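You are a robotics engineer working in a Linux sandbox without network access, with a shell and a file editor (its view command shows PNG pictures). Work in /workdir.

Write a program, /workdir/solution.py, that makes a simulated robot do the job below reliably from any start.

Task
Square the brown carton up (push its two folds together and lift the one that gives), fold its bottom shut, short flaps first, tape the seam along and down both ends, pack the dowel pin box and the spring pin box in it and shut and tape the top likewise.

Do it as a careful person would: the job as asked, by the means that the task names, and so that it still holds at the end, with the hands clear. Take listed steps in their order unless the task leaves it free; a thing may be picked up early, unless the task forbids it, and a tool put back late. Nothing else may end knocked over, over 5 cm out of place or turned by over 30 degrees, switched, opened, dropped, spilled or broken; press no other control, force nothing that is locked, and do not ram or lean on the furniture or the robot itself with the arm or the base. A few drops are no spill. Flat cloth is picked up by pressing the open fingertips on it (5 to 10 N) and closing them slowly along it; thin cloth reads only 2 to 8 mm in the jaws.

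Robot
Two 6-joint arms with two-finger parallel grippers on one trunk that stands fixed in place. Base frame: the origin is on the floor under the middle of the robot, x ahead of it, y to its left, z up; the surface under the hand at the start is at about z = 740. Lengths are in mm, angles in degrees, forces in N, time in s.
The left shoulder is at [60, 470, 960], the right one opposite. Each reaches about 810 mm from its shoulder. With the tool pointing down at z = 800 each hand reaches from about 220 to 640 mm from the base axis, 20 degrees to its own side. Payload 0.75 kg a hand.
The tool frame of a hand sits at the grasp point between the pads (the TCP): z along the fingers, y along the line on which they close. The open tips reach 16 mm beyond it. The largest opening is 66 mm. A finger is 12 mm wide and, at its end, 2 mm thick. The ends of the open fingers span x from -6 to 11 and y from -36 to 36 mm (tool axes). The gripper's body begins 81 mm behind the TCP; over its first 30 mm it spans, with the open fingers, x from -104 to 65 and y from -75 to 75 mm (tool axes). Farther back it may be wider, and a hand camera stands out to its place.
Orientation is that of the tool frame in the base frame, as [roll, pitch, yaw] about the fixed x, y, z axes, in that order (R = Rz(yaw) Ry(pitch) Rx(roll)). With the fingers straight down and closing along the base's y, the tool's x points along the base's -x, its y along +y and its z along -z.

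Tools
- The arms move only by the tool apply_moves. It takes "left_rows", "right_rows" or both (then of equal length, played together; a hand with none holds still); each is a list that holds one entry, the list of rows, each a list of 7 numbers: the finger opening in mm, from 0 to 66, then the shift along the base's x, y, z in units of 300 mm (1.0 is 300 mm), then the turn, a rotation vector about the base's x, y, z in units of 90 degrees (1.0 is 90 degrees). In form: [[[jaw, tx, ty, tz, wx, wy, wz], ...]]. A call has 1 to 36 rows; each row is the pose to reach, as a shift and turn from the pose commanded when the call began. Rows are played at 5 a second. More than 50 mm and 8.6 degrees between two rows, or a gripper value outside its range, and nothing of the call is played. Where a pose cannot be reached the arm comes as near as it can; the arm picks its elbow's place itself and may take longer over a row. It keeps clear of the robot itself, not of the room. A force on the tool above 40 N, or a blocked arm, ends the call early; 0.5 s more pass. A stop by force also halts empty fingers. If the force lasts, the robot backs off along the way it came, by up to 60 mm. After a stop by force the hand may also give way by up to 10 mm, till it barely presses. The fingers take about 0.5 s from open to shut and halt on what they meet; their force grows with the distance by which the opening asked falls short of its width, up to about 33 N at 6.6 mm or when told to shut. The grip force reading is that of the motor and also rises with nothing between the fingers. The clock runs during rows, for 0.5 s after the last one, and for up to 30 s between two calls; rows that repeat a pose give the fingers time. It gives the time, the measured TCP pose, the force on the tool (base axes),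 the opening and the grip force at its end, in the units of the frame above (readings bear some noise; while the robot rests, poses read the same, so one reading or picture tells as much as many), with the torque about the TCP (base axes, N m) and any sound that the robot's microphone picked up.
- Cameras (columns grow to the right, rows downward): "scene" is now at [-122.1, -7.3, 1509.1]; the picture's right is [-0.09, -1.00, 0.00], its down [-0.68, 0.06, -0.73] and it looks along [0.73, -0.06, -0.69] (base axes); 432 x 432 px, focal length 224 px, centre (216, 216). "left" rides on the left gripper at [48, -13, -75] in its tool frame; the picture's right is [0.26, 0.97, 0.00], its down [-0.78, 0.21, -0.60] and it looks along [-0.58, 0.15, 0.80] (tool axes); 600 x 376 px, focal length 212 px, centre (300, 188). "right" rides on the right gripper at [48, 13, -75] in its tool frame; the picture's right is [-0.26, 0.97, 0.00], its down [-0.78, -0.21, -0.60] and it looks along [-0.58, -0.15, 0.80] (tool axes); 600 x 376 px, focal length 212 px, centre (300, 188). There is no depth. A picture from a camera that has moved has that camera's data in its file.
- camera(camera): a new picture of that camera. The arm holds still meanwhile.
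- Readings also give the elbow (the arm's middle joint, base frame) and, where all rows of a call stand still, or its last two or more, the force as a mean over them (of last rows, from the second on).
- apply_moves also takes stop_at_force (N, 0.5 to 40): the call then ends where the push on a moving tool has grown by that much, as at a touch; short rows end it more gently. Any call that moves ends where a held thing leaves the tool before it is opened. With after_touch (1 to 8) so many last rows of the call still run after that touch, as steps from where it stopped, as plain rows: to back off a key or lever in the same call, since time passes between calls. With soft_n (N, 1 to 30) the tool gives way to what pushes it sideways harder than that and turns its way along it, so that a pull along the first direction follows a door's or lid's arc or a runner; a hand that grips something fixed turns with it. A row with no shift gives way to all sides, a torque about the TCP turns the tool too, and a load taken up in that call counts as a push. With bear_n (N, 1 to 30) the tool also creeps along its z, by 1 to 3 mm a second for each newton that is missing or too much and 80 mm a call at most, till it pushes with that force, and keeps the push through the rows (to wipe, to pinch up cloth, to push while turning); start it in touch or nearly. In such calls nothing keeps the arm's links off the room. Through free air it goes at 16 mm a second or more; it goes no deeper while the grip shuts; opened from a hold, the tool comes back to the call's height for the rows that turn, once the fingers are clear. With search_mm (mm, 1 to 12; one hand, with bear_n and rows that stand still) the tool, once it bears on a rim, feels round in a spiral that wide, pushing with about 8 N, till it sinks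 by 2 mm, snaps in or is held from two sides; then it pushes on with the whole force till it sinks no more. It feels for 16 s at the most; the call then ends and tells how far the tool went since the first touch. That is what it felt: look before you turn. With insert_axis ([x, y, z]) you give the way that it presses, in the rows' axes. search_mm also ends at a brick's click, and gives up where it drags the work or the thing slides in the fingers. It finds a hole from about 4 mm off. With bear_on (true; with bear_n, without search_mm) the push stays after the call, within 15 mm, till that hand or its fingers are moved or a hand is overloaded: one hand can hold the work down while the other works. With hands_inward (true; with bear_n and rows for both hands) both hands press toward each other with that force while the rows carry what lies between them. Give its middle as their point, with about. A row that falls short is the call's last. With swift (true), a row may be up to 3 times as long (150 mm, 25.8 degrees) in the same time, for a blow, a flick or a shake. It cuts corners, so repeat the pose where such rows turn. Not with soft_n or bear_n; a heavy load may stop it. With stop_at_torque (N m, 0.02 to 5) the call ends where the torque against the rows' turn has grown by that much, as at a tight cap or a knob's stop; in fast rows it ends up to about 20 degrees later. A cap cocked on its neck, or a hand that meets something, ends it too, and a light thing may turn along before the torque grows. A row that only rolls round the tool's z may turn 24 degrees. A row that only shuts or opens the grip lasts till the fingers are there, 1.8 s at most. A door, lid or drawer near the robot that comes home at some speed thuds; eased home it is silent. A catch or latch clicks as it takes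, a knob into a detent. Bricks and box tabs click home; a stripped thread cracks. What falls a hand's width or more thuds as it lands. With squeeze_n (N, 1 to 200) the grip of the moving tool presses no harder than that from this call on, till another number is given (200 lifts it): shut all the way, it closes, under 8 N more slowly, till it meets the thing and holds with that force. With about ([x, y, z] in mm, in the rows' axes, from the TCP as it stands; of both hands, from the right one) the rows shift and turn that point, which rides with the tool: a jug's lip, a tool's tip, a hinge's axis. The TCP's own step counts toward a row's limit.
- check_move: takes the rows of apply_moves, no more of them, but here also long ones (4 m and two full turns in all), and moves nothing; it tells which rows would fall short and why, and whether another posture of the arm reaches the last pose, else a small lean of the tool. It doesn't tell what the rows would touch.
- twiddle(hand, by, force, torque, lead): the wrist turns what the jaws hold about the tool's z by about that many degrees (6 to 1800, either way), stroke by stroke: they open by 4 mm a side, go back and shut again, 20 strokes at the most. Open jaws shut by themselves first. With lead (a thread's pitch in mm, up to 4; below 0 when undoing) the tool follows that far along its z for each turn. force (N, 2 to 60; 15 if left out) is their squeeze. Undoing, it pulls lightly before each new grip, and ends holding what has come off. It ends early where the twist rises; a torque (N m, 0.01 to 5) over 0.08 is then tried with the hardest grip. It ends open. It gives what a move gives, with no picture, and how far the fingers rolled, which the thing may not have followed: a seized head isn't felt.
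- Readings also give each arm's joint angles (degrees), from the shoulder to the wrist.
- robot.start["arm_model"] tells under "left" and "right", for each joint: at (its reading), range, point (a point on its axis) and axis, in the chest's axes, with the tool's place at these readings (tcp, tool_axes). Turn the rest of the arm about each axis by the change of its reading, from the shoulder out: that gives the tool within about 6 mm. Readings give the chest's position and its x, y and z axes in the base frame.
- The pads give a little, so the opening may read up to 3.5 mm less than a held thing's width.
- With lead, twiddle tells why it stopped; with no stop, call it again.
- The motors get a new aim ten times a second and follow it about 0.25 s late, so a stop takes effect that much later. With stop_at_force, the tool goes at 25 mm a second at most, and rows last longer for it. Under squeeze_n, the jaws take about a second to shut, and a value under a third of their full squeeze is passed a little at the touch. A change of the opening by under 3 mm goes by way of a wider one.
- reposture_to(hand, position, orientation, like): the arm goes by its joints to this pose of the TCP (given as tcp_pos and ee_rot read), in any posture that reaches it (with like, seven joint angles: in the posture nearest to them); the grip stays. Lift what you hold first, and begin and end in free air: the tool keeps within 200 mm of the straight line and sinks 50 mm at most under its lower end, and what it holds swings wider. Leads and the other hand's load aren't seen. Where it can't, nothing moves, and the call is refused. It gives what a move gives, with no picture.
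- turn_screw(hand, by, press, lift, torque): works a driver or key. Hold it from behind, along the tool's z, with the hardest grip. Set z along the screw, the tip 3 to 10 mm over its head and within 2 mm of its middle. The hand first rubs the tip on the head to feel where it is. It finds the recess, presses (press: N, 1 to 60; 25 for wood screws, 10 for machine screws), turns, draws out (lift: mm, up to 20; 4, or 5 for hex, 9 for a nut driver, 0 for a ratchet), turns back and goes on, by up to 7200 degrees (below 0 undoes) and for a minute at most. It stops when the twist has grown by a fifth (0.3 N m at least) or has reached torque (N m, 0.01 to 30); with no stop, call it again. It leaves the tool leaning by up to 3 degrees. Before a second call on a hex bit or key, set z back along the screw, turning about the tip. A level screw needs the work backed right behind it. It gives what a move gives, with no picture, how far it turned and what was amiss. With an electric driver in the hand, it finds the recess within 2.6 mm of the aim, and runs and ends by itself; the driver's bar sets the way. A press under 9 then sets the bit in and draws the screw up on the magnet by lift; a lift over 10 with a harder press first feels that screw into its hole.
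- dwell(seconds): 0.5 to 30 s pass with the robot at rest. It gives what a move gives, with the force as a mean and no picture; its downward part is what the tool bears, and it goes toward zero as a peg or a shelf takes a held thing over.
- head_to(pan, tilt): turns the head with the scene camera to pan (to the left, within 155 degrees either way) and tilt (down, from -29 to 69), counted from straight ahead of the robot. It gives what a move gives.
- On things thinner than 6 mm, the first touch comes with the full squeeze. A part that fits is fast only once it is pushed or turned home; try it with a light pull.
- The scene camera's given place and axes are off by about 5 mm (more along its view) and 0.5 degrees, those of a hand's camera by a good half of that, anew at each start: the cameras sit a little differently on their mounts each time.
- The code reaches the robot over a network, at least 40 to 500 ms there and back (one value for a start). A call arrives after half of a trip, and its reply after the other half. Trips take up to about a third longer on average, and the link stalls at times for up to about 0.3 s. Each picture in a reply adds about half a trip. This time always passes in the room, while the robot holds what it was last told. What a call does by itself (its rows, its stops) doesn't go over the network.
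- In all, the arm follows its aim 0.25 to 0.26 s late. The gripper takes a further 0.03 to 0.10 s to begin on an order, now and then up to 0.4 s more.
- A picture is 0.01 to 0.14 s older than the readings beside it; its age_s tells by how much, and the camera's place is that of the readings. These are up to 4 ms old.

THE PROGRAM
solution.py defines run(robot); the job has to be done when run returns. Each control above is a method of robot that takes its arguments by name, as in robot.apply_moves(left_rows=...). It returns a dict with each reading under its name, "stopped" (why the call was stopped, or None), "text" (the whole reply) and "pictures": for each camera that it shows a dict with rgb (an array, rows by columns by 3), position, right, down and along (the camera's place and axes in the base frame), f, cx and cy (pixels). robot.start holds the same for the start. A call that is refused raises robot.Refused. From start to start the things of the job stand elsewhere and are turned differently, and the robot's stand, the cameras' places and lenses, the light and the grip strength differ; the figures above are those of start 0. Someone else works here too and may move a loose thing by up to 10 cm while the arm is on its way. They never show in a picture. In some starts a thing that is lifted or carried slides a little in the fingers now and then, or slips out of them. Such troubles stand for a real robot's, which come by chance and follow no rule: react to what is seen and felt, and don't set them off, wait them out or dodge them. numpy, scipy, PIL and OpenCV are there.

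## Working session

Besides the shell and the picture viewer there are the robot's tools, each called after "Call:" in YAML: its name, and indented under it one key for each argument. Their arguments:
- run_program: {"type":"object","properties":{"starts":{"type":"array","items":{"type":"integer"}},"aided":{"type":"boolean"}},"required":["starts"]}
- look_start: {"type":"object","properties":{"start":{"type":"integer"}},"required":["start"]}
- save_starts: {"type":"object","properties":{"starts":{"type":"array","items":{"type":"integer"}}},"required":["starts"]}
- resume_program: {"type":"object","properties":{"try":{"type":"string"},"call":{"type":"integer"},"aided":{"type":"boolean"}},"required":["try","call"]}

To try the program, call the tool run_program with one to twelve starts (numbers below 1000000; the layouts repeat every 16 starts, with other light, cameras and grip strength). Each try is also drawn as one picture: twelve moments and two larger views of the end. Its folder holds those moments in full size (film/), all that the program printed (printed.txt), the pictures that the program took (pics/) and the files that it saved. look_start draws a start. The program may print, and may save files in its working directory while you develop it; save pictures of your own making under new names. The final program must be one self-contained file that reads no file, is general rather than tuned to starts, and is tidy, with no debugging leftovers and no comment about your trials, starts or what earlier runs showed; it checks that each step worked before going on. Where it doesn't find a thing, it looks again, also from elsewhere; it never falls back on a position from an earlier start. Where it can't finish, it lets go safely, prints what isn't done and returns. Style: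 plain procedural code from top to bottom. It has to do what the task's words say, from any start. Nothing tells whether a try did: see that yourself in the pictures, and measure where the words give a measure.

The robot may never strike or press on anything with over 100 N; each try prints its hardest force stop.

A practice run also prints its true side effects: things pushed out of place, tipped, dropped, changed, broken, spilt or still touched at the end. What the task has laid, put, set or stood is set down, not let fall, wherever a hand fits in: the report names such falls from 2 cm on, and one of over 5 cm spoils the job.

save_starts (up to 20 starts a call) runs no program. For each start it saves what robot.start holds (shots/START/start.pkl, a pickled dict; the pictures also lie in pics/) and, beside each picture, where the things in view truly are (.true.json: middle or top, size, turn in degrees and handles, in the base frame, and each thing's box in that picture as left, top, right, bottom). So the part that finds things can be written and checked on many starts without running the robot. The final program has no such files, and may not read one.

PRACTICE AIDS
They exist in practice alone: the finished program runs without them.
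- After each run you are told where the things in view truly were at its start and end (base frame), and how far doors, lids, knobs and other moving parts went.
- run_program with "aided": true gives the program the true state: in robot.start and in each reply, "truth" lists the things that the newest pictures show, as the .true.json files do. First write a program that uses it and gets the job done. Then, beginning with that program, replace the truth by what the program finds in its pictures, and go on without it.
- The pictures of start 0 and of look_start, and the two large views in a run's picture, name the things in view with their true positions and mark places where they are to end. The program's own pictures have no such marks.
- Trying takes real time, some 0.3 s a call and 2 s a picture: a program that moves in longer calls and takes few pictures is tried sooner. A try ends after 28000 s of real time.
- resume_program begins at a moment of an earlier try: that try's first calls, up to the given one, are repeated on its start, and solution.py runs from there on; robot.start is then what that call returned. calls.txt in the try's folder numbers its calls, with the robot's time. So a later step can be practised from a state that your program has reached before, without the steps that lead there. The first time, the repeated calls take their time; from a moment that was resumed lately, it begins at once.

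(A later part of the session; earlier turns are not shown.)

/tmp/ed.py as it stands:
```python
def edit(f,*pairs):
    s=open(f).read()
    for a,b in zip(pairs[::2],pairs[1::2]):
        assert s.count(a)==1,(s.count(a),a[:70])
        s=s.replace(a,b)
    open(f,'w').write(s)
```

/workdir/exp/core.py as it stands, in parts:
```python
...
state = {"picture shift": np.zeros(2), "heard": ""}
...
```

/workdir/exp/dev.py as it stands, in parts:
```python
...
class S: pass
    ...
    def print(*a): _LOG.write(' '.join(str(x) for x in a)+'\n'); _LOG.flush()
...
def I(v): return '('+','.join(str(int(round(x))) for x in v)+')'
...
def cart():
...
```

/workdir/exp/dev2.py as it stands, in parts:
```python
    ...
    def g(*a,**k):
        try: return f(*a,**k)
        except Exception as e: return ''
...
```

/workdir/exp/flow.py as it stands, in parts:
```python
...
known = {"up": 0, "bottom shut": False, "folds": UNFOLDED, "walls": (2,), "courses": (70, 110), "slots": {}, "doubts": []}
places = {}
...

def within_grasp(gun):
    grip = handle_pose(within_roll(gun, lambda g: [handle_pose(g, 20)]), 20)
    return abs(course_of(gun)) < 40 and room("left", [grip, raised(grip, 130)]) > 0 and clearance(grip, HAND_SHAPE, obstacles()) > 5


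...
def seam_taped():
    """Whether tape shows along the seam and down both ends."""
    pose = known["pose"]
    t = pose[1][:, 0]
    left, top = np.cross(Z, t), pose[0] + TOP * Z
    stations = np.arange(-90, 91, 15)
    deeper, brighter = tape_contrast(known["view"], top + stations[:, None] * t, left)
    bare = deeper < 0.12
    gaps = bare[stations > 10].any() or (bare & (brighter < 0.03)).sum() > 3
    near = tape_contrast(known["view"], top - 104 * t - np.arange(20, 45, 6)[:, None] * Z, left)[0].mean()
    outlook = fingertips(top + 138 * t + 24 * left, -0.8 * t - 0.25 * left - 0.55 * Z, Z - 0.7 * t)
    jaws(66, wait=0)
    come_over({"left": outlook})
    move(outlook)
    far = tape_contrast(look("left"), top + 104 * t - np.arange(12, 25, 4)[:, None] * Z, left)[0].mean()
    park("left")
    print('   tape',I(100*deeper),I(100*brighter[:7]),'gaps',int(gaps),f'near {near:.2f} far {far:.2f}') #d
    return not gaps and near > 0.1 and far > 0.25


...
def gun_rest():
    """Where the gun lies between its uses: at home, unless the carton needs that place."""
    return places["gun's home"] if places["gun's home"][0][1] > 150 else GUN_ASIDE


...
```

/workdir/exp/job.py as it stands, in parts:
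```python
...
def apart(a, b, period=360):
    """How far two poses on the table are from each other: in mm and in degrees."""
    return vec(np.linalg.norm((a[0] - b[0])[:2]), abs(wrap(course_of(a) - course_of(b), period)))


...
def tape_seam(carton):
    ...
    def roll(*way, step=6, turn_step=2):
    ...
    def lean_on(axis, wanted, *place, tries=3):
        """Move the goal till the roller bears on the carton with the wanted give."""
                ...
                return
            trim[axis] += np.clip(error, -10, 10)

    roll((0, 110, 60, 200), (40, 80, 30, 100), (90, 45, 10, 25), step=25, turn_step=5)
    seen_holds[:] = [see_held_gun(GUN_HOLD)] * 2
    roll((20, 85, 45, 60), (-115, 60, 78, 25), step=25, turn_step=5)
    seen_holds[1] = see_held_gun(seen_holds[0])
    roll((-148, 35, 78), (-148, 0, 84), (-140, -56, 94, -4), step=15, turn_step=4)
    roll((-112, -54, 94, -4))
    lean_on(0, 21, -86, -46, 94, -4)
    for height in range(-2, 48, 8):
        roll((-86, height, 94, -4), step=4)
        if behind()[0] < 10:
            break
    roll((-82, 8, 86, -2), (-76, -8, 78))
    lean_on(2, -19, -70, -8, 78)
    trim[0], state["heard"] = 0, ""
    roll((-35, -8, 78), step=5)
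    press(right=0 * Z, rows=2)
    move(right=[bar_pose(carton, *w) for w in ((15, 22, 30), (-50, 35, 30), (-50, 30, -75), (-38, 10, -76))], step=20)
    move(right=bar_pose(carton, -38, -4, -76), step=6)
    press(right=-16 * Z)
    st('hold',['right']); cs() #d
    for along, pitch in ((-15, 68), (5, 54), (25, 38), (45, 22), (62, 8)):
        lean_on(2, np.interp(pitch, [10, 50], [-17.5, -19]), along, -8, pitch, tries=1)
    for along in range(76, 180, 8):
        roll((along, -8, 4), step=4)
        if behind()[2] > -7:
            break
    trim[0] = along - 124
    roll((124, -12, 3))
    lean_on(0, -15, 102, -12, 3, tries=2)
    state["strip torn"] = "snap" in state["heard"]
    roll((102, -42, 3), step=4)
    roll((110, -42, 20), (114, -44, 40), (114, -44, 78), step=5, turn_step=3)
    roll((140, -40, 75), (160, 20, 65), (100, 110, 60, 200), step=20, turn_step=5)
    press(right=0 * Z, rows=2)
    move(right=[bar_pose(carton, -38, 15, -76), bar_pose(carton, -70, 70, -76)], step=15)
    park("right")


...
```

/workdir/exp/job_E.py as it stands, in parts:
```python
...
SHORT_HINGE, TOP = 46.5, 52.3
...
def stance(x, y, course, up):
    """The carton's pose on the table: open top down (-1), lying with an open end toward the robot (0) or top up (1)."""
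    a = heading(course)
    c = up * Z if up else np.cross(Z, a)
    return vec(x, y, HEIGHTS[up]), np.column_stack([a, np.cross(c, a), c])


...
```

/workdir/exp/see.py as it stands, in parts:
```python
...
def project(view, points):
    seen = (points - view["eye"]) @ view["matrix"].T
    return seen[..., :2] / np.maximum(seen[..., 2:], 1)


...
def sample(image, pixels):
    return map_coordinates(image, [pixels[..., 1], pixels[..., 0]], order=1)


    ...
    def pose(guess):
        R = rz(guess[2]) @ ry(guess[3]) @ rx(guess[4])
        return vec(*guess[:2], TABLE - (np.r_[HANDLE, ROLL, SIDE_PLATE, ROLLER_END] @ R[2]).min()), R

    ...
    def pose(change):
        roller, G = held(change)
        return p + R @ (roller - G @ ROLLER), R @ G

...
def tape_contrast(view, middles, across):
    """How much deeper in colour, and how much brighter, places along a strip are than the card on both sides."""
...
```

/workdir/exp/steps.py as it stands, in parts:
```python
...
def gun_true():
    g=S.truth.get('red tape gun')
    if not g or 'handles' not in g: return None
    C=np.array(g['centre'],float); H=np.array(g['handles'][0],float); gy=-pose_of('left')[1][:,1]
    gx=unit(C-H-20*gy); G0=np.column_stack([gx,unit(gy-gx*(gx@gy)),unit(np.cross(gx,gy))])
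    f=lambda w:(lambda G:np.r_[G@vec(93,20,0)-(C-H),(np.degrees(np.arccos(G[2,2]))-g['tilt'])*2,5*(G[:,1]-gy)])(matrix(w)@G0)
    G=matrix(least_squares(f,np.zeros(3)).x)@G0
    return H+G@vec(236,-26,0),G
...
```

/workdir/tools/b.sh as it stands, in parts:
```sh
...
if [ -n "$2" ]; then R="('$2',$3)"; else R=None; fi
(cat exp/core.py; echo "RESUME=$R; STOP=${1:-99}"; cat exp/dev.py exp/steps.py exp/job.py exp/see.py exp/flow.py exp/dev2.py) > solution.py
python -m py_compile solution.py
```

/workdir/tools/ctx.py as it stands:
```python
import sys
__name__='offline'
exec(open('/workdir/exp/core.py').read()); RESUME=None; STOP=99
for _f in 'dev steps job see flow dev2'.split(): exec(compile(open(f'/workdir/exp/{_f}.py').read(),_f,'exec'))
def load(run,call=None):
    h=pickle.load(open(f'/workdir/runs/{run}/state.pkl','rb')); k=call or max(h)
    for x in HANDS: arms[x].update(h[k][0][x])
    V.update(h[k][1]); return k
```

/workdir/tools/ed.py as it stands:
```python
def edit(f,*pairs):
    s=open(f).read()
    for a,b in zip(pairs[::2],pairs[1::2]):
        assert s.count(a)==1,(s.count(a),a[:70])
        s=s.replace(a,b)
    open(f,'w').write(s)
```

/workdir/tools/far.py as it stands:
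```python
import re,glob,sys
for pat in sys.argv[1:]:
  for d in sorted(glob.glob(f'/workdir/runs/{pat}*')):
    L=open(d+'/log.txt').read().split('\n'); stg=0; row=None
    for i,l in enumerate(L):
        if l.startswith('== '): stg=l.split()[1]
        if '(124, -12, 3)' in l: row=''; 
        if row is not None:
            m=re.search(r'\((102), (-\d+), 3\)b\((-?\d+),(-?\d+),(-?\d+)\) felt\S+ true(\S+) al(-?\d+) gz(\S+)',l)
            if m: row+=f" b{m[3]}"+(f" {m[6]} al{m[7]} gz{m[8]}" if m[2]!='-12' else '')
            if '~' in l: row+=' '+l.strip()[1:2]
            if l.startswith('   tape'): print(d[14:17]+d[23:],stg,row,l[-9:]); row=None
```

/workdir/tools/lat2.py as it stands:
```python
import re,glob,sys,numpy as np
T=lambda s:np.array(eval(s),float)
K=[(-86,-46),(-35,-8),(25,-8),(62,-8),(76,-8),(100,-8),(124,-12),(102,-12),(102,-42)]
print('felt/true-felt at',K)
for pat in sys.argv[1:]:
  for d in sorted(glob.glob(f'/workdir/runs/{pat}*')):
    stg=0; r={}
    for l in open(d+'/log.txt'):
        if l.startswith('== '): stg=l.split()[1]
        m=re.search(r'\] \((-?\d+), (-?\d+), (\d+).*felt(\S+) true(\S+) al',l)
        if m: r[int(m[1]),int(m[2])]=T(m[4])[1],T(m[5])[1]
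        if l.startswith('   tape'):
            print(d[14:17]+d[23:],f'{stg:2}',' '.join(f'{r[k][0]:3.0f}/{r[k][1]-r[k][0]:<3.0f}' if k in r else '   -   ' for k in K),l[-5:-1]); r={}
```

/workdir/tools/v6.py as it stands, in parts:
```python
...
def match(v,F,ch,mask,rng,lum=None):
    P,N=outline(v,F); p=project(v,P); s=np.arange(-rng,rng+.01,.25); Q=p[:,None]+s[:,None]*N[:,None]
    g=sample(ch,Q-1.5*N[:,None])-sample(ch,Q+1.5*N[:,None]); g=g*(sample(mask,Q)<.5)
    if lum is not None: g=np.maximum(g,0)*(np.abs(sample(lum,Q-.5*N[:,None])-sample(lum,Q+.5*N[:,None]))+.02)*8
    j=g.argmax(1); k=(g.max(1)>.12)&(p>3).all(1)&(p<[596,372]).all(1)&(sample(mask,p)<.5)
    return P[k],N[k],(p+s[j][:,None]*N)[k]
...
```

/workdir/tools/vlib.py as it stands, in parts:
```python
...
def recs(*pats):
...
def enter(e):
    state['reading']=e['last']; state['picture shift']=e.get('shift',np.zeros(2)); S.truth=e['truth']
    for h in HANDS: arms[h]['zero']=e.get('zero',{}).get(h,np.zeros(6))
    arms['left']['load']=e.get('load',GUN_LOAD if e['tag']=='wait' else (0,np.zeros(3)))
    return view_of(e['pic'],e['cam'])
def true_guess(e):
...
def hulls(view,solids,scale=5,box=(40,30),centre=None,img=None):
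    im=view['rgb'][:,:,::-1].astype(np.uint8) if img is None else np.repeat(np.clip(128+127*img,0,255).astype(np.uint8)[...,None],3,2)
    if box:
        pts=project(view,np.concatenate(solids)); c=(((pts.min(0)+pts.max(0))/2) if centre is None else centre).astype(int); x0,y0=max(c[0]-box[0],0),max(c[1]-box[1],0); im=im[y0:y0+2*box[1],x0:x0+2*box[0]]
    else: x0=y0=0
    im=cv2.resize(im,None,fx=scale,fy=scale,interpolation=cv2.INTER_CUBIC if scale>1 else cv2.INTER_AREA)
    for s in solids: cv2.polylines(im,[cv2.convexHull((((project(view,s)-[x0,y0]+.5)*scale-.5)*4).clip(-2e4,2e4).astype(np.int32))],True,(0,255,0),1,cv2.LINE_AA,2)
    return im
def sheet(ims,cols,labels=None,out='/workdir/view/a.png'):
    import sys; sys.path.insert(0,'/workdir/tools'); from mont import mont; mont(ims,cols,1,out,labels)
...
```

```bash
cd /workdir && sed -n 1,26p exp/steps.py; cat > tools/lat3.py <<'EOF'
exec(open('/workdir/tools/vlib.py').read())
import sys,builtins
for pat in sys.argv[1:]:
  for d in sorted(glob.glob(f'/workdir/runs/{pat}*')):
    R=pickle.load(open(d+'/reads.pkl','rb')); stg=0; row=None
    for l in open(d+'/log.txt'):
        if l.startswith('== '): stg=l.split()[1]
        m=re.match(r'\[(\d+)\] \((-?\d+), (-?\d+), (\d+)',l)
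        if m and (m[2],m[3])==('124','-12'): row=''
        if row is None: continue
        if m and m[4]=='3':
            S.truth=R[int(m[1])]['truth']; ro,G=gun_true(); p,C,th=cart(); t=C[:,0]*np.sign(C[0,0]+C[1,0]); A=np.array([t,np.cross(Z,t),Z])
            row+=' '+I(A@(ro-p-TOP*Z))+f"{np.degrees(G[:,2]@t):.0f}"
        if '~' in l and 'rip' in l: row+=' R'
        if l.startswith('   tape'): builtins.print(d[14:17]+d[23:],f'{stg:2}',row,f'th{th:.0f}',l[-5:-1]); row=None
EOF
python tools/lat3.py 094 098 099 2>&1 | grep -v front
```

```text
def cam_axes(h):
    s=SIDE[h]; C=np.array([[0.26*s,0.97,0],[-0.78,0.21*s,-0.60],[-0.58,0.15*s,0.80]]).T
    U,_,W=np.linalg.svd(C); return vec(48,-13*s,-75),U@W
def viewpose(h,eye,target,down,up=25):
    c,C=cam_axes(h); W=frame(target-eye,down)@rx(-up); R=W@C.T
    return eye-R@c,R

def best_view(h,eye,tg,up=22):
    d=unit(tg-eye); e=unit(np.cross(d,[0.3,0.2,1]))
    return max((viewpose(h,eye,tg,turn(d,k)@e,up) for k in range(0,360,15)),key=lambda P:min(room(h,[P]),25)+0.3*min(P[0][2]-820,40))
def gun_true():
    g=S.truth.get('red tape gun')
    if not g or 'handles' not in g: return None
    C=np.array(g['centre'],float); H=np.array(g['handles'][0],float); gy=-pose_of('left')[1][:,1]
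    gx=unit(C-H-20*gy); G0=np.column_stack([gx,unit(gy-gx*(gx@gy)),unit(np.cross(gx,gy))])
    f=lambda w:(lambda G:np.r_[G@vec(93,20,0)-(C-H),(np.degrees(np.arccos(G[2,2]))-g['tilt'])*2,5*(G[:,1]-gy)])(matrix(w)@G0)
    G=matrix(least_squares(f,np.zeros(3)).x)@G0
    return H+G@vec(236,-26,0),G
def true_pose():
    p,R,th=cart(); R=R if R[0,0]+R[1,0]>0 else R@rz(180)
    return p,R
def true_stance():
    p,R=true_pose(); return stance(p[0],p[1],bearing(R[:,0]),int(round(R[2,2])))
def true_flat():
    t=S.truth['inside']; R=rz(t['yaw']+90); return vec(*t['top'][:2],750)+R@vec(45,-70,0),R
def wall(): return cart()[2]
Traceback (most recent call last):
  File "/workdir/tools/lat3.py", line 12, in <module>
    S.truth=R[int(m[1])]['truth']; ro,G=gun_true(); p,C,th=cart(); t=C[:,0]*np.sign(C[0,0]+C[1,0]); A=np.array([t,np.cross(Z,t),Z])
                                        ~~~~~~~~^^
  File "steps", line 14, in gun_true
    if '~' in l and 'rip' in l: row+=' R'
    
  File "<string>", line 160, in pose_of
  File "<string>", line 156, in reading
KeyError: 'reading'
```

```bash
cd /workdir && sed -i "s/S.truth=R\[int(m\[1\])\]\['truth'\];/state['reading']=R[int(m[1])]; S.truth=R[int(m[1])]['truth'];/" tools/lat3.py && python tools/lat3.py 094 098 099 2>&1 | grep -v front
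```

```text
094231 6   (119,5,-13)-7 R (117,-7,-18)-8 R (117,-12,-47)-7 th87 0.61
094231 15  (119,7,-12)-8 R (117,4,-16)-9 R (117,0,-41)-10 th88 0.57
094233 6   (121,6,-11)-6 R (117,-2,-14)-8 R (117,-11,-39)-5 th87 0.61
094233 15  (117,4,-17)-7 R (117,4,-23)-8 (116,3,-22)-7 R (116,5,-50)-7 R th88 0.69
094235 6   (119,-2,-12)-7 R (118,-9,-18)-10 (118,-9,-18)-9 R (118,-12,-43)-9 th87 0.73
094235 15  (116,9,-10)-6 R (116,7,-15)-7 (116,9,-15)-5 R (115,9,-41)-6 th87 0.69
094236 6   (117,7,-8)-5 R (117,4,-17)-1 R (116,7,-47)2 th87 0.65
094236 6   (119,7,-15)-6 R (117,-4,-25)-5 R (117,-4,-55)-4 th87 0.64
094236 15  (157,-2,58)-8 (135,-1,57)-8 (126,-2,56)-8 (114,-1,32)-8 th88 0.02
094236 15  (163,-2,62)-8 (142,-1,57)-8 (131,-1,59)-8 (121,-2,31)-8 th88 0.01
094237 6   (122,-5,-20)-10 R (118,-14,-26)-11 R (118,-15,-53)-11 th87 0.49
094237 15  (118,7,-17)-8 R (117,6,-21)-8 (117,6,-21)-8 R (117,8,-52)-8 th87 0.55
094239 6   (118,6,-6)-6 R (116,-8,-9)-5 R (116,-8,-34)-3 R th87 0.60
094239 15  (115,12,-3)-4 R (115,10,-11)-2 (114,12,-10)-1 R (115,11,-40)-1 R th87 0.62
098256 6   (121,6,-16)-7 R (117,-6,-20)-7 R (118,-9,-46)-7 th87 0.67
098257 6   (119,9,-14)-7 R (117,-10,-22)-2 R (116,-12,-45)-1 th87 0.51
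098257 15  (121,13,-27)-5 R (116,13,-28)-6 R (115,8,-56)-6 th87 0.56
098260 6   (119,11,-10)-6 R (116,1,-17)-3 R (117,-2,-44)-2 th87 0.55
098260 15  (117,7,-12)-7 R (116,6,-14)-8 (116,6,-18)-7 R (116,9,-43)-7 th87 0.72
098268 6   (120,3,-17)-6 R (118,-5,-25)-9 R (118,-8,-53)-8 th87 0.71
098268 15  (118,7,-22)-7 R (116,5,-22)-8 (116,9,-25)-6 R (116,7,-53)-7 R th88 0.71
099256 6   (118,8,-14)-6 R (117,-2,-20)-2 R (115,-2,-49)-1 th87 0.63
099256 15  (116,9,-19)-7 R (116,7,-20)-5 (115,7,-22)-4 R (116,8,-52)-4 R th87 0.72
099258 6   (118,4,-13)-7 R (116,-8,-18)-2 R (116,-11,-48)-1 th87 0.63
099259 6   (118,6,-11)-8 R (116,-12,-18)-8 (117,-11,-17)-7 R (117,-10,-41)-6 th87 0.82
099259 6   (119,5,-12)-6 R (116,-2,-17)-2 R (116,-8,-43)-2 th87 0.78
099259 6   (118,5,-11)-6 R (116,-7,-17)-1 R (116,-7,-43)0 th87 0.74
099261 6   (118,5,-12)-7 R (117,-8,-17)-6 (116,-8,-18)-6 R (117,-10,-43)-6 th87 0.55
099262 6   (118,8,-6)-7 R (116,1,-18)0 R (116,3,-51)2 th87 0.53
099262 15  (116,13,-12)-6 (116,14,-12)-6 (115,20,-17)-4 (115,18,-45)-4 th87 0.05
099262 15  (115,19,-13)-5 (115,23,-19)-3 (115,27,-22)-2 (114,27,-46)-2 th87 0.01
099262 15  (115,23,-18)-3 (113,26,-19)-3 (114,28,-22)-2 (114,29,-50)-2 th87 0.06
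099273 6   (117,7,-10)-5 R (117,-10,-17)-5 R (116,-15,-43)-4 R th87 0.48
099273 15  (115,11,-17)-6 R (115,9,-17)-7 R (116,10,-19)-6 R (115,10,-46)-6 R th87 0.61
```

```bash
cd /workdir && grep "   tape" runs/099_start259/log.txt; cat > /tmp/v3.py <<'EOF'
exec(open('/workdir/tools/vlib.py').read())
ims=[];prev=None
for e in recs('094','098','099'):
    if e['tag']=='seam_taped':
        v=enter(prev); g,_,s=true_guess(prev); pose=stance(*g[:3],1 if s else -1); t=pose[1][:,0]; left=np.cross(Z,t); top=pose[0]+TOP*Z
        st_=np.arange(-90,91,15); P=top+st_[:,None]*t
        d,b=tape_contrast(v,P,left); G=sample(v['rgb'][...,1],project(v,P)); Gs=sample(v['rgb'][...,1],project(v,P+45*left))
        if d.min()<0.2: __builtins__.print(e['run'][-3:],e['stage'],I(100*d),I(G),I(Gs[::4]))
        if e['run'].endswith('259') and not ims: ims.append(hulls(v,[P],7,(55,45)))
        if e['run'].endswith('273') and len(ims)<2: ims.append(hulls(v,[P],7,(55,45)))
    if e['cam']=='scene': prev=e
sheet(ims,2)
EOF
python /tmp/v3.py
```

```text
   tape (-12,-10,-10,-9,-7,-5,-5,0,4,7,14,20,24) (7,5,4,4,4,4,4) gaps 1 near 0.07 far 0.82
   tape (-9,-7,-6,-3,1,2,4,8,12,14,19,23,30) (5,3,3,3,2,1,0) gaps 1 near 0.11 far 0.78
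   tape (-8,-6,-3,1,5,7,9,12,16,19,24,29,37) (6,3,2,1,0,0,-1) gaps 1 near 0.12 far 0.74
235 6 (-11,-6,-1,4,11,16,23,30,38,42,48,53,59) (207,200,196,193,185,181,179,172,166,166,163,159,156) (191,182,173,168)
235 15 (-4,-3,1,7,15,18,25,32,38,41,48,54,58) (214,208,201,195,188,187,181,174,170,168,164,157,153) (203,195,179,176)
236 6 (18,21,27,31,35,40,44,48,54,49,4,1,5) (186,184,178,175,173,168,166,164,159,154,145,141,142) (189,189,180,174)
236 6 (17,20,26,31,35,39,44,49,53,56,58,60,67) (189,187,181,177,174,170,167,162,158,157,153,152,151) (184,191,181,177)
236 15 (6,6,3,-1,-2,-3,-2,-3,-4,2,-2,-2,1) (106,156,162,158,159,150,153,153,152,148,143,145,140) (155,146,138,135)
236 15 (5,6,1,-1,-2,0,-7,-2,-2,0,2,-2,4) (116,157,155,157,160,150,151,144,153,148,142,139,139) (156,145,137,134)
237 6 (14,20,26,32,38,43,48,52,55,57,59,59,62) (161,155,151,146,142,139,134,133,130,126,124,123,121) (153,157,144,136)
239 6 (11,17,24,33,40,44,47,51,54,58,57,58,63) (164,156,151,146,144,140,136,130,127,126,123,120,118) (149,161,146,135)
268 6 (9,13,17,18,21,24,31,42,51,56,58,61,69) (244,239,237,234,231,227,217,203,187,172,164,161,160) (247,243,190,178)
268 15 (10,12,15,19,23,28,35,44,53,57,57,55,59) (244,243,239,235,234,228,217,209,193,177,167,163,163) (248,239,186,191)
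258 6 (-11,-8,-2,2,8,12,16,19,25,33,39,43,50) (244,241,233,221,206,191,181,172,167,162,158,154,152) (207,192,172,161)
259 6 (-12,-10,-10,-9,-7,-5,-5,-1,4,7,14,20,24) (241,240,242,241,240,240,236,235,229,222,214,207,205) (231,236,225,212)
259 6 (-9,-7,-6,-3,0,2,4,8,11,14,19,23,29) (241,241,241,239,239,235,231,227,222,216,210,205,200) (235,237,224,210)
259 6 (-8,-6,-3,1,5,7,9,12,16,20,24,29,37) (242,241,241,236,235,232,227,221,217,207,203,197,191) (232,235,222,206)
```

View /workdir/view/a.png

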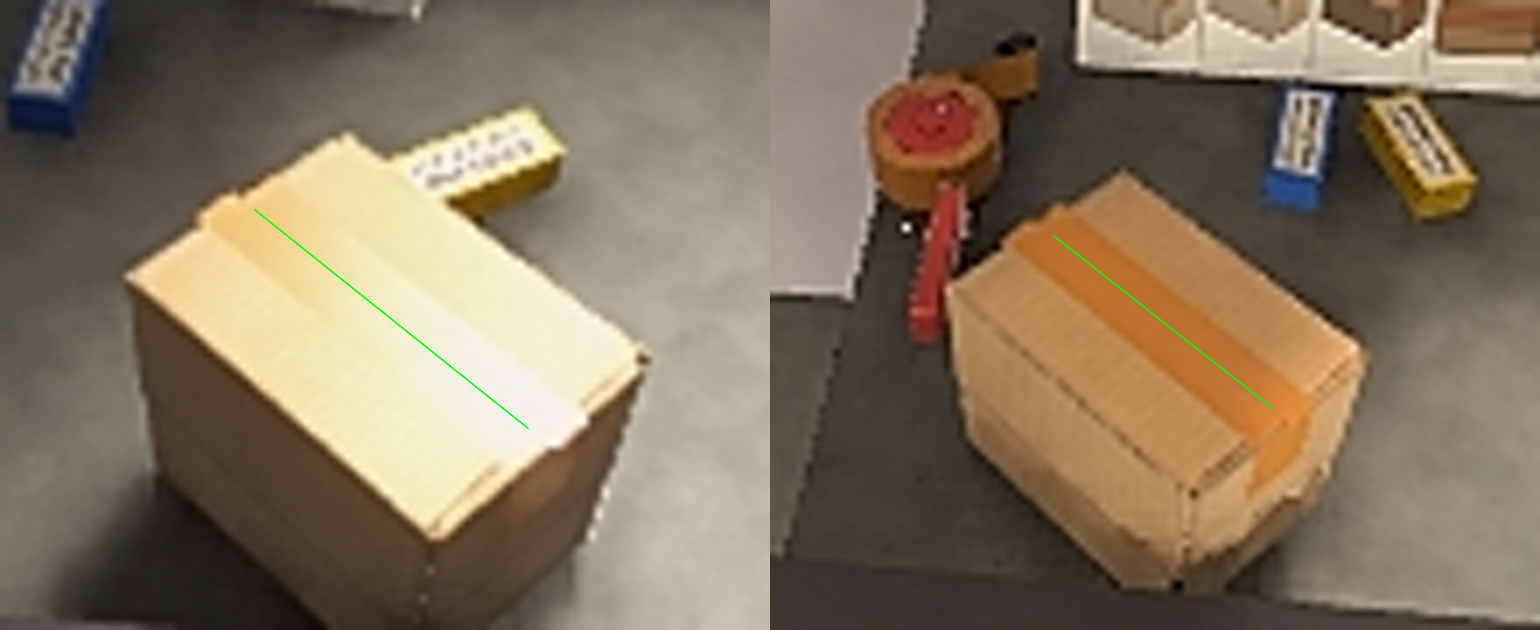

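```bash
cd /workdir && python - <<'EOF'
exec(open('/workdir/tools/ed.py').read())
edit('exp/job.py',
'''    roll((-112, -54, 94, -4))
''','''    state["heard"] = ""
    roll((-112, -54, 94, -4))
''',
'''    roll((-82, 8, 86, -2), (-76, -8, 78))
''','''    state["near end ripped"] = state["heard"].count("rip") > 1
    roll((-82, 8, 86, -2), (-76, -8, 78))
''',
'''along, -8, pitch, tries=1)
    for along in range(76, 180, 8):
        roll((along, -8, 4), step=4)
''','''along, -8, pitch, -3, tries=1)
    for along in range(76, 180, 8):
        roll((along, -8, 4, -4), step=4)
''',
'''    trim[0] = along - 124
    roll((124, -12, 3))
    lean_on(0, -15, 102, -12, 3, tries=2)
    state["strip torn"] = "snap" in state["heard"]
    roll((102, -42, 3), step=4)
''','''    upright = carton[1][2, 2] > 0
    trim[0] = along - 121
    roll((121, -12, 3, -6))
    state.update({"strip torn": "snap" in state["heard"], "heard": ""})
    trim[1] = -9 if upright else 1
    lean_on(0, -15, 102, -12, 3, tries=2)
    if "rip" not in state["heard"]:
        trim[1] += -10 if upright else 10
        roll((102, -12, 3), step=4)
    roll((102, -42, 3), step=4)
''')
edit('exp/flow.py',
'''    deeper, brighter = tape_contrast(known["view"], top + stations[:, None] * t, left)
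    bare = deeper < 0.12
''','''    seam = top + stations[:, None] * t
    deeper, brighter = tape_contrast(known["view"], seam, left)
    bare = (deeper < 0.12) & (sample(known["view"]["rgb"][..., 1], project(known["view"], seam)) < 200)
''',
'''    """Whether tape shows along the seam and down both ends."""''',
'''    """Whether tape shows along the seam, where glare does not hide it, and down both ends."""''',
'''return not gaps and near > 0.1 and far > 0.25''','''return not gaps and near > (0.03 if state["near end ripped"] else 0.1) and far > 0.25''',
'''def within_grasp(gun):
''','''def within_grasp(gun):
    if any((apart(gun, place) < (40, 28)).all() for place in (gun_rest(), places["gun's home"])):
        return True
''')
EOF
sed -i "s/if '(124, -12, 3)' in l/if '(121, -12, 3' in l or '(124, -12, 3)' in l/" tools/far.py; sed -i "s/(m\[2\],m\[3\])==('124','-12')/m[2] in('124','121') and m[3]=='-12'/" tools/lat3.py; sed -i 's/(124,-12)/(121,-12)/' tools/lat2.py
tools/b.sh
```

```text
(no output)
```

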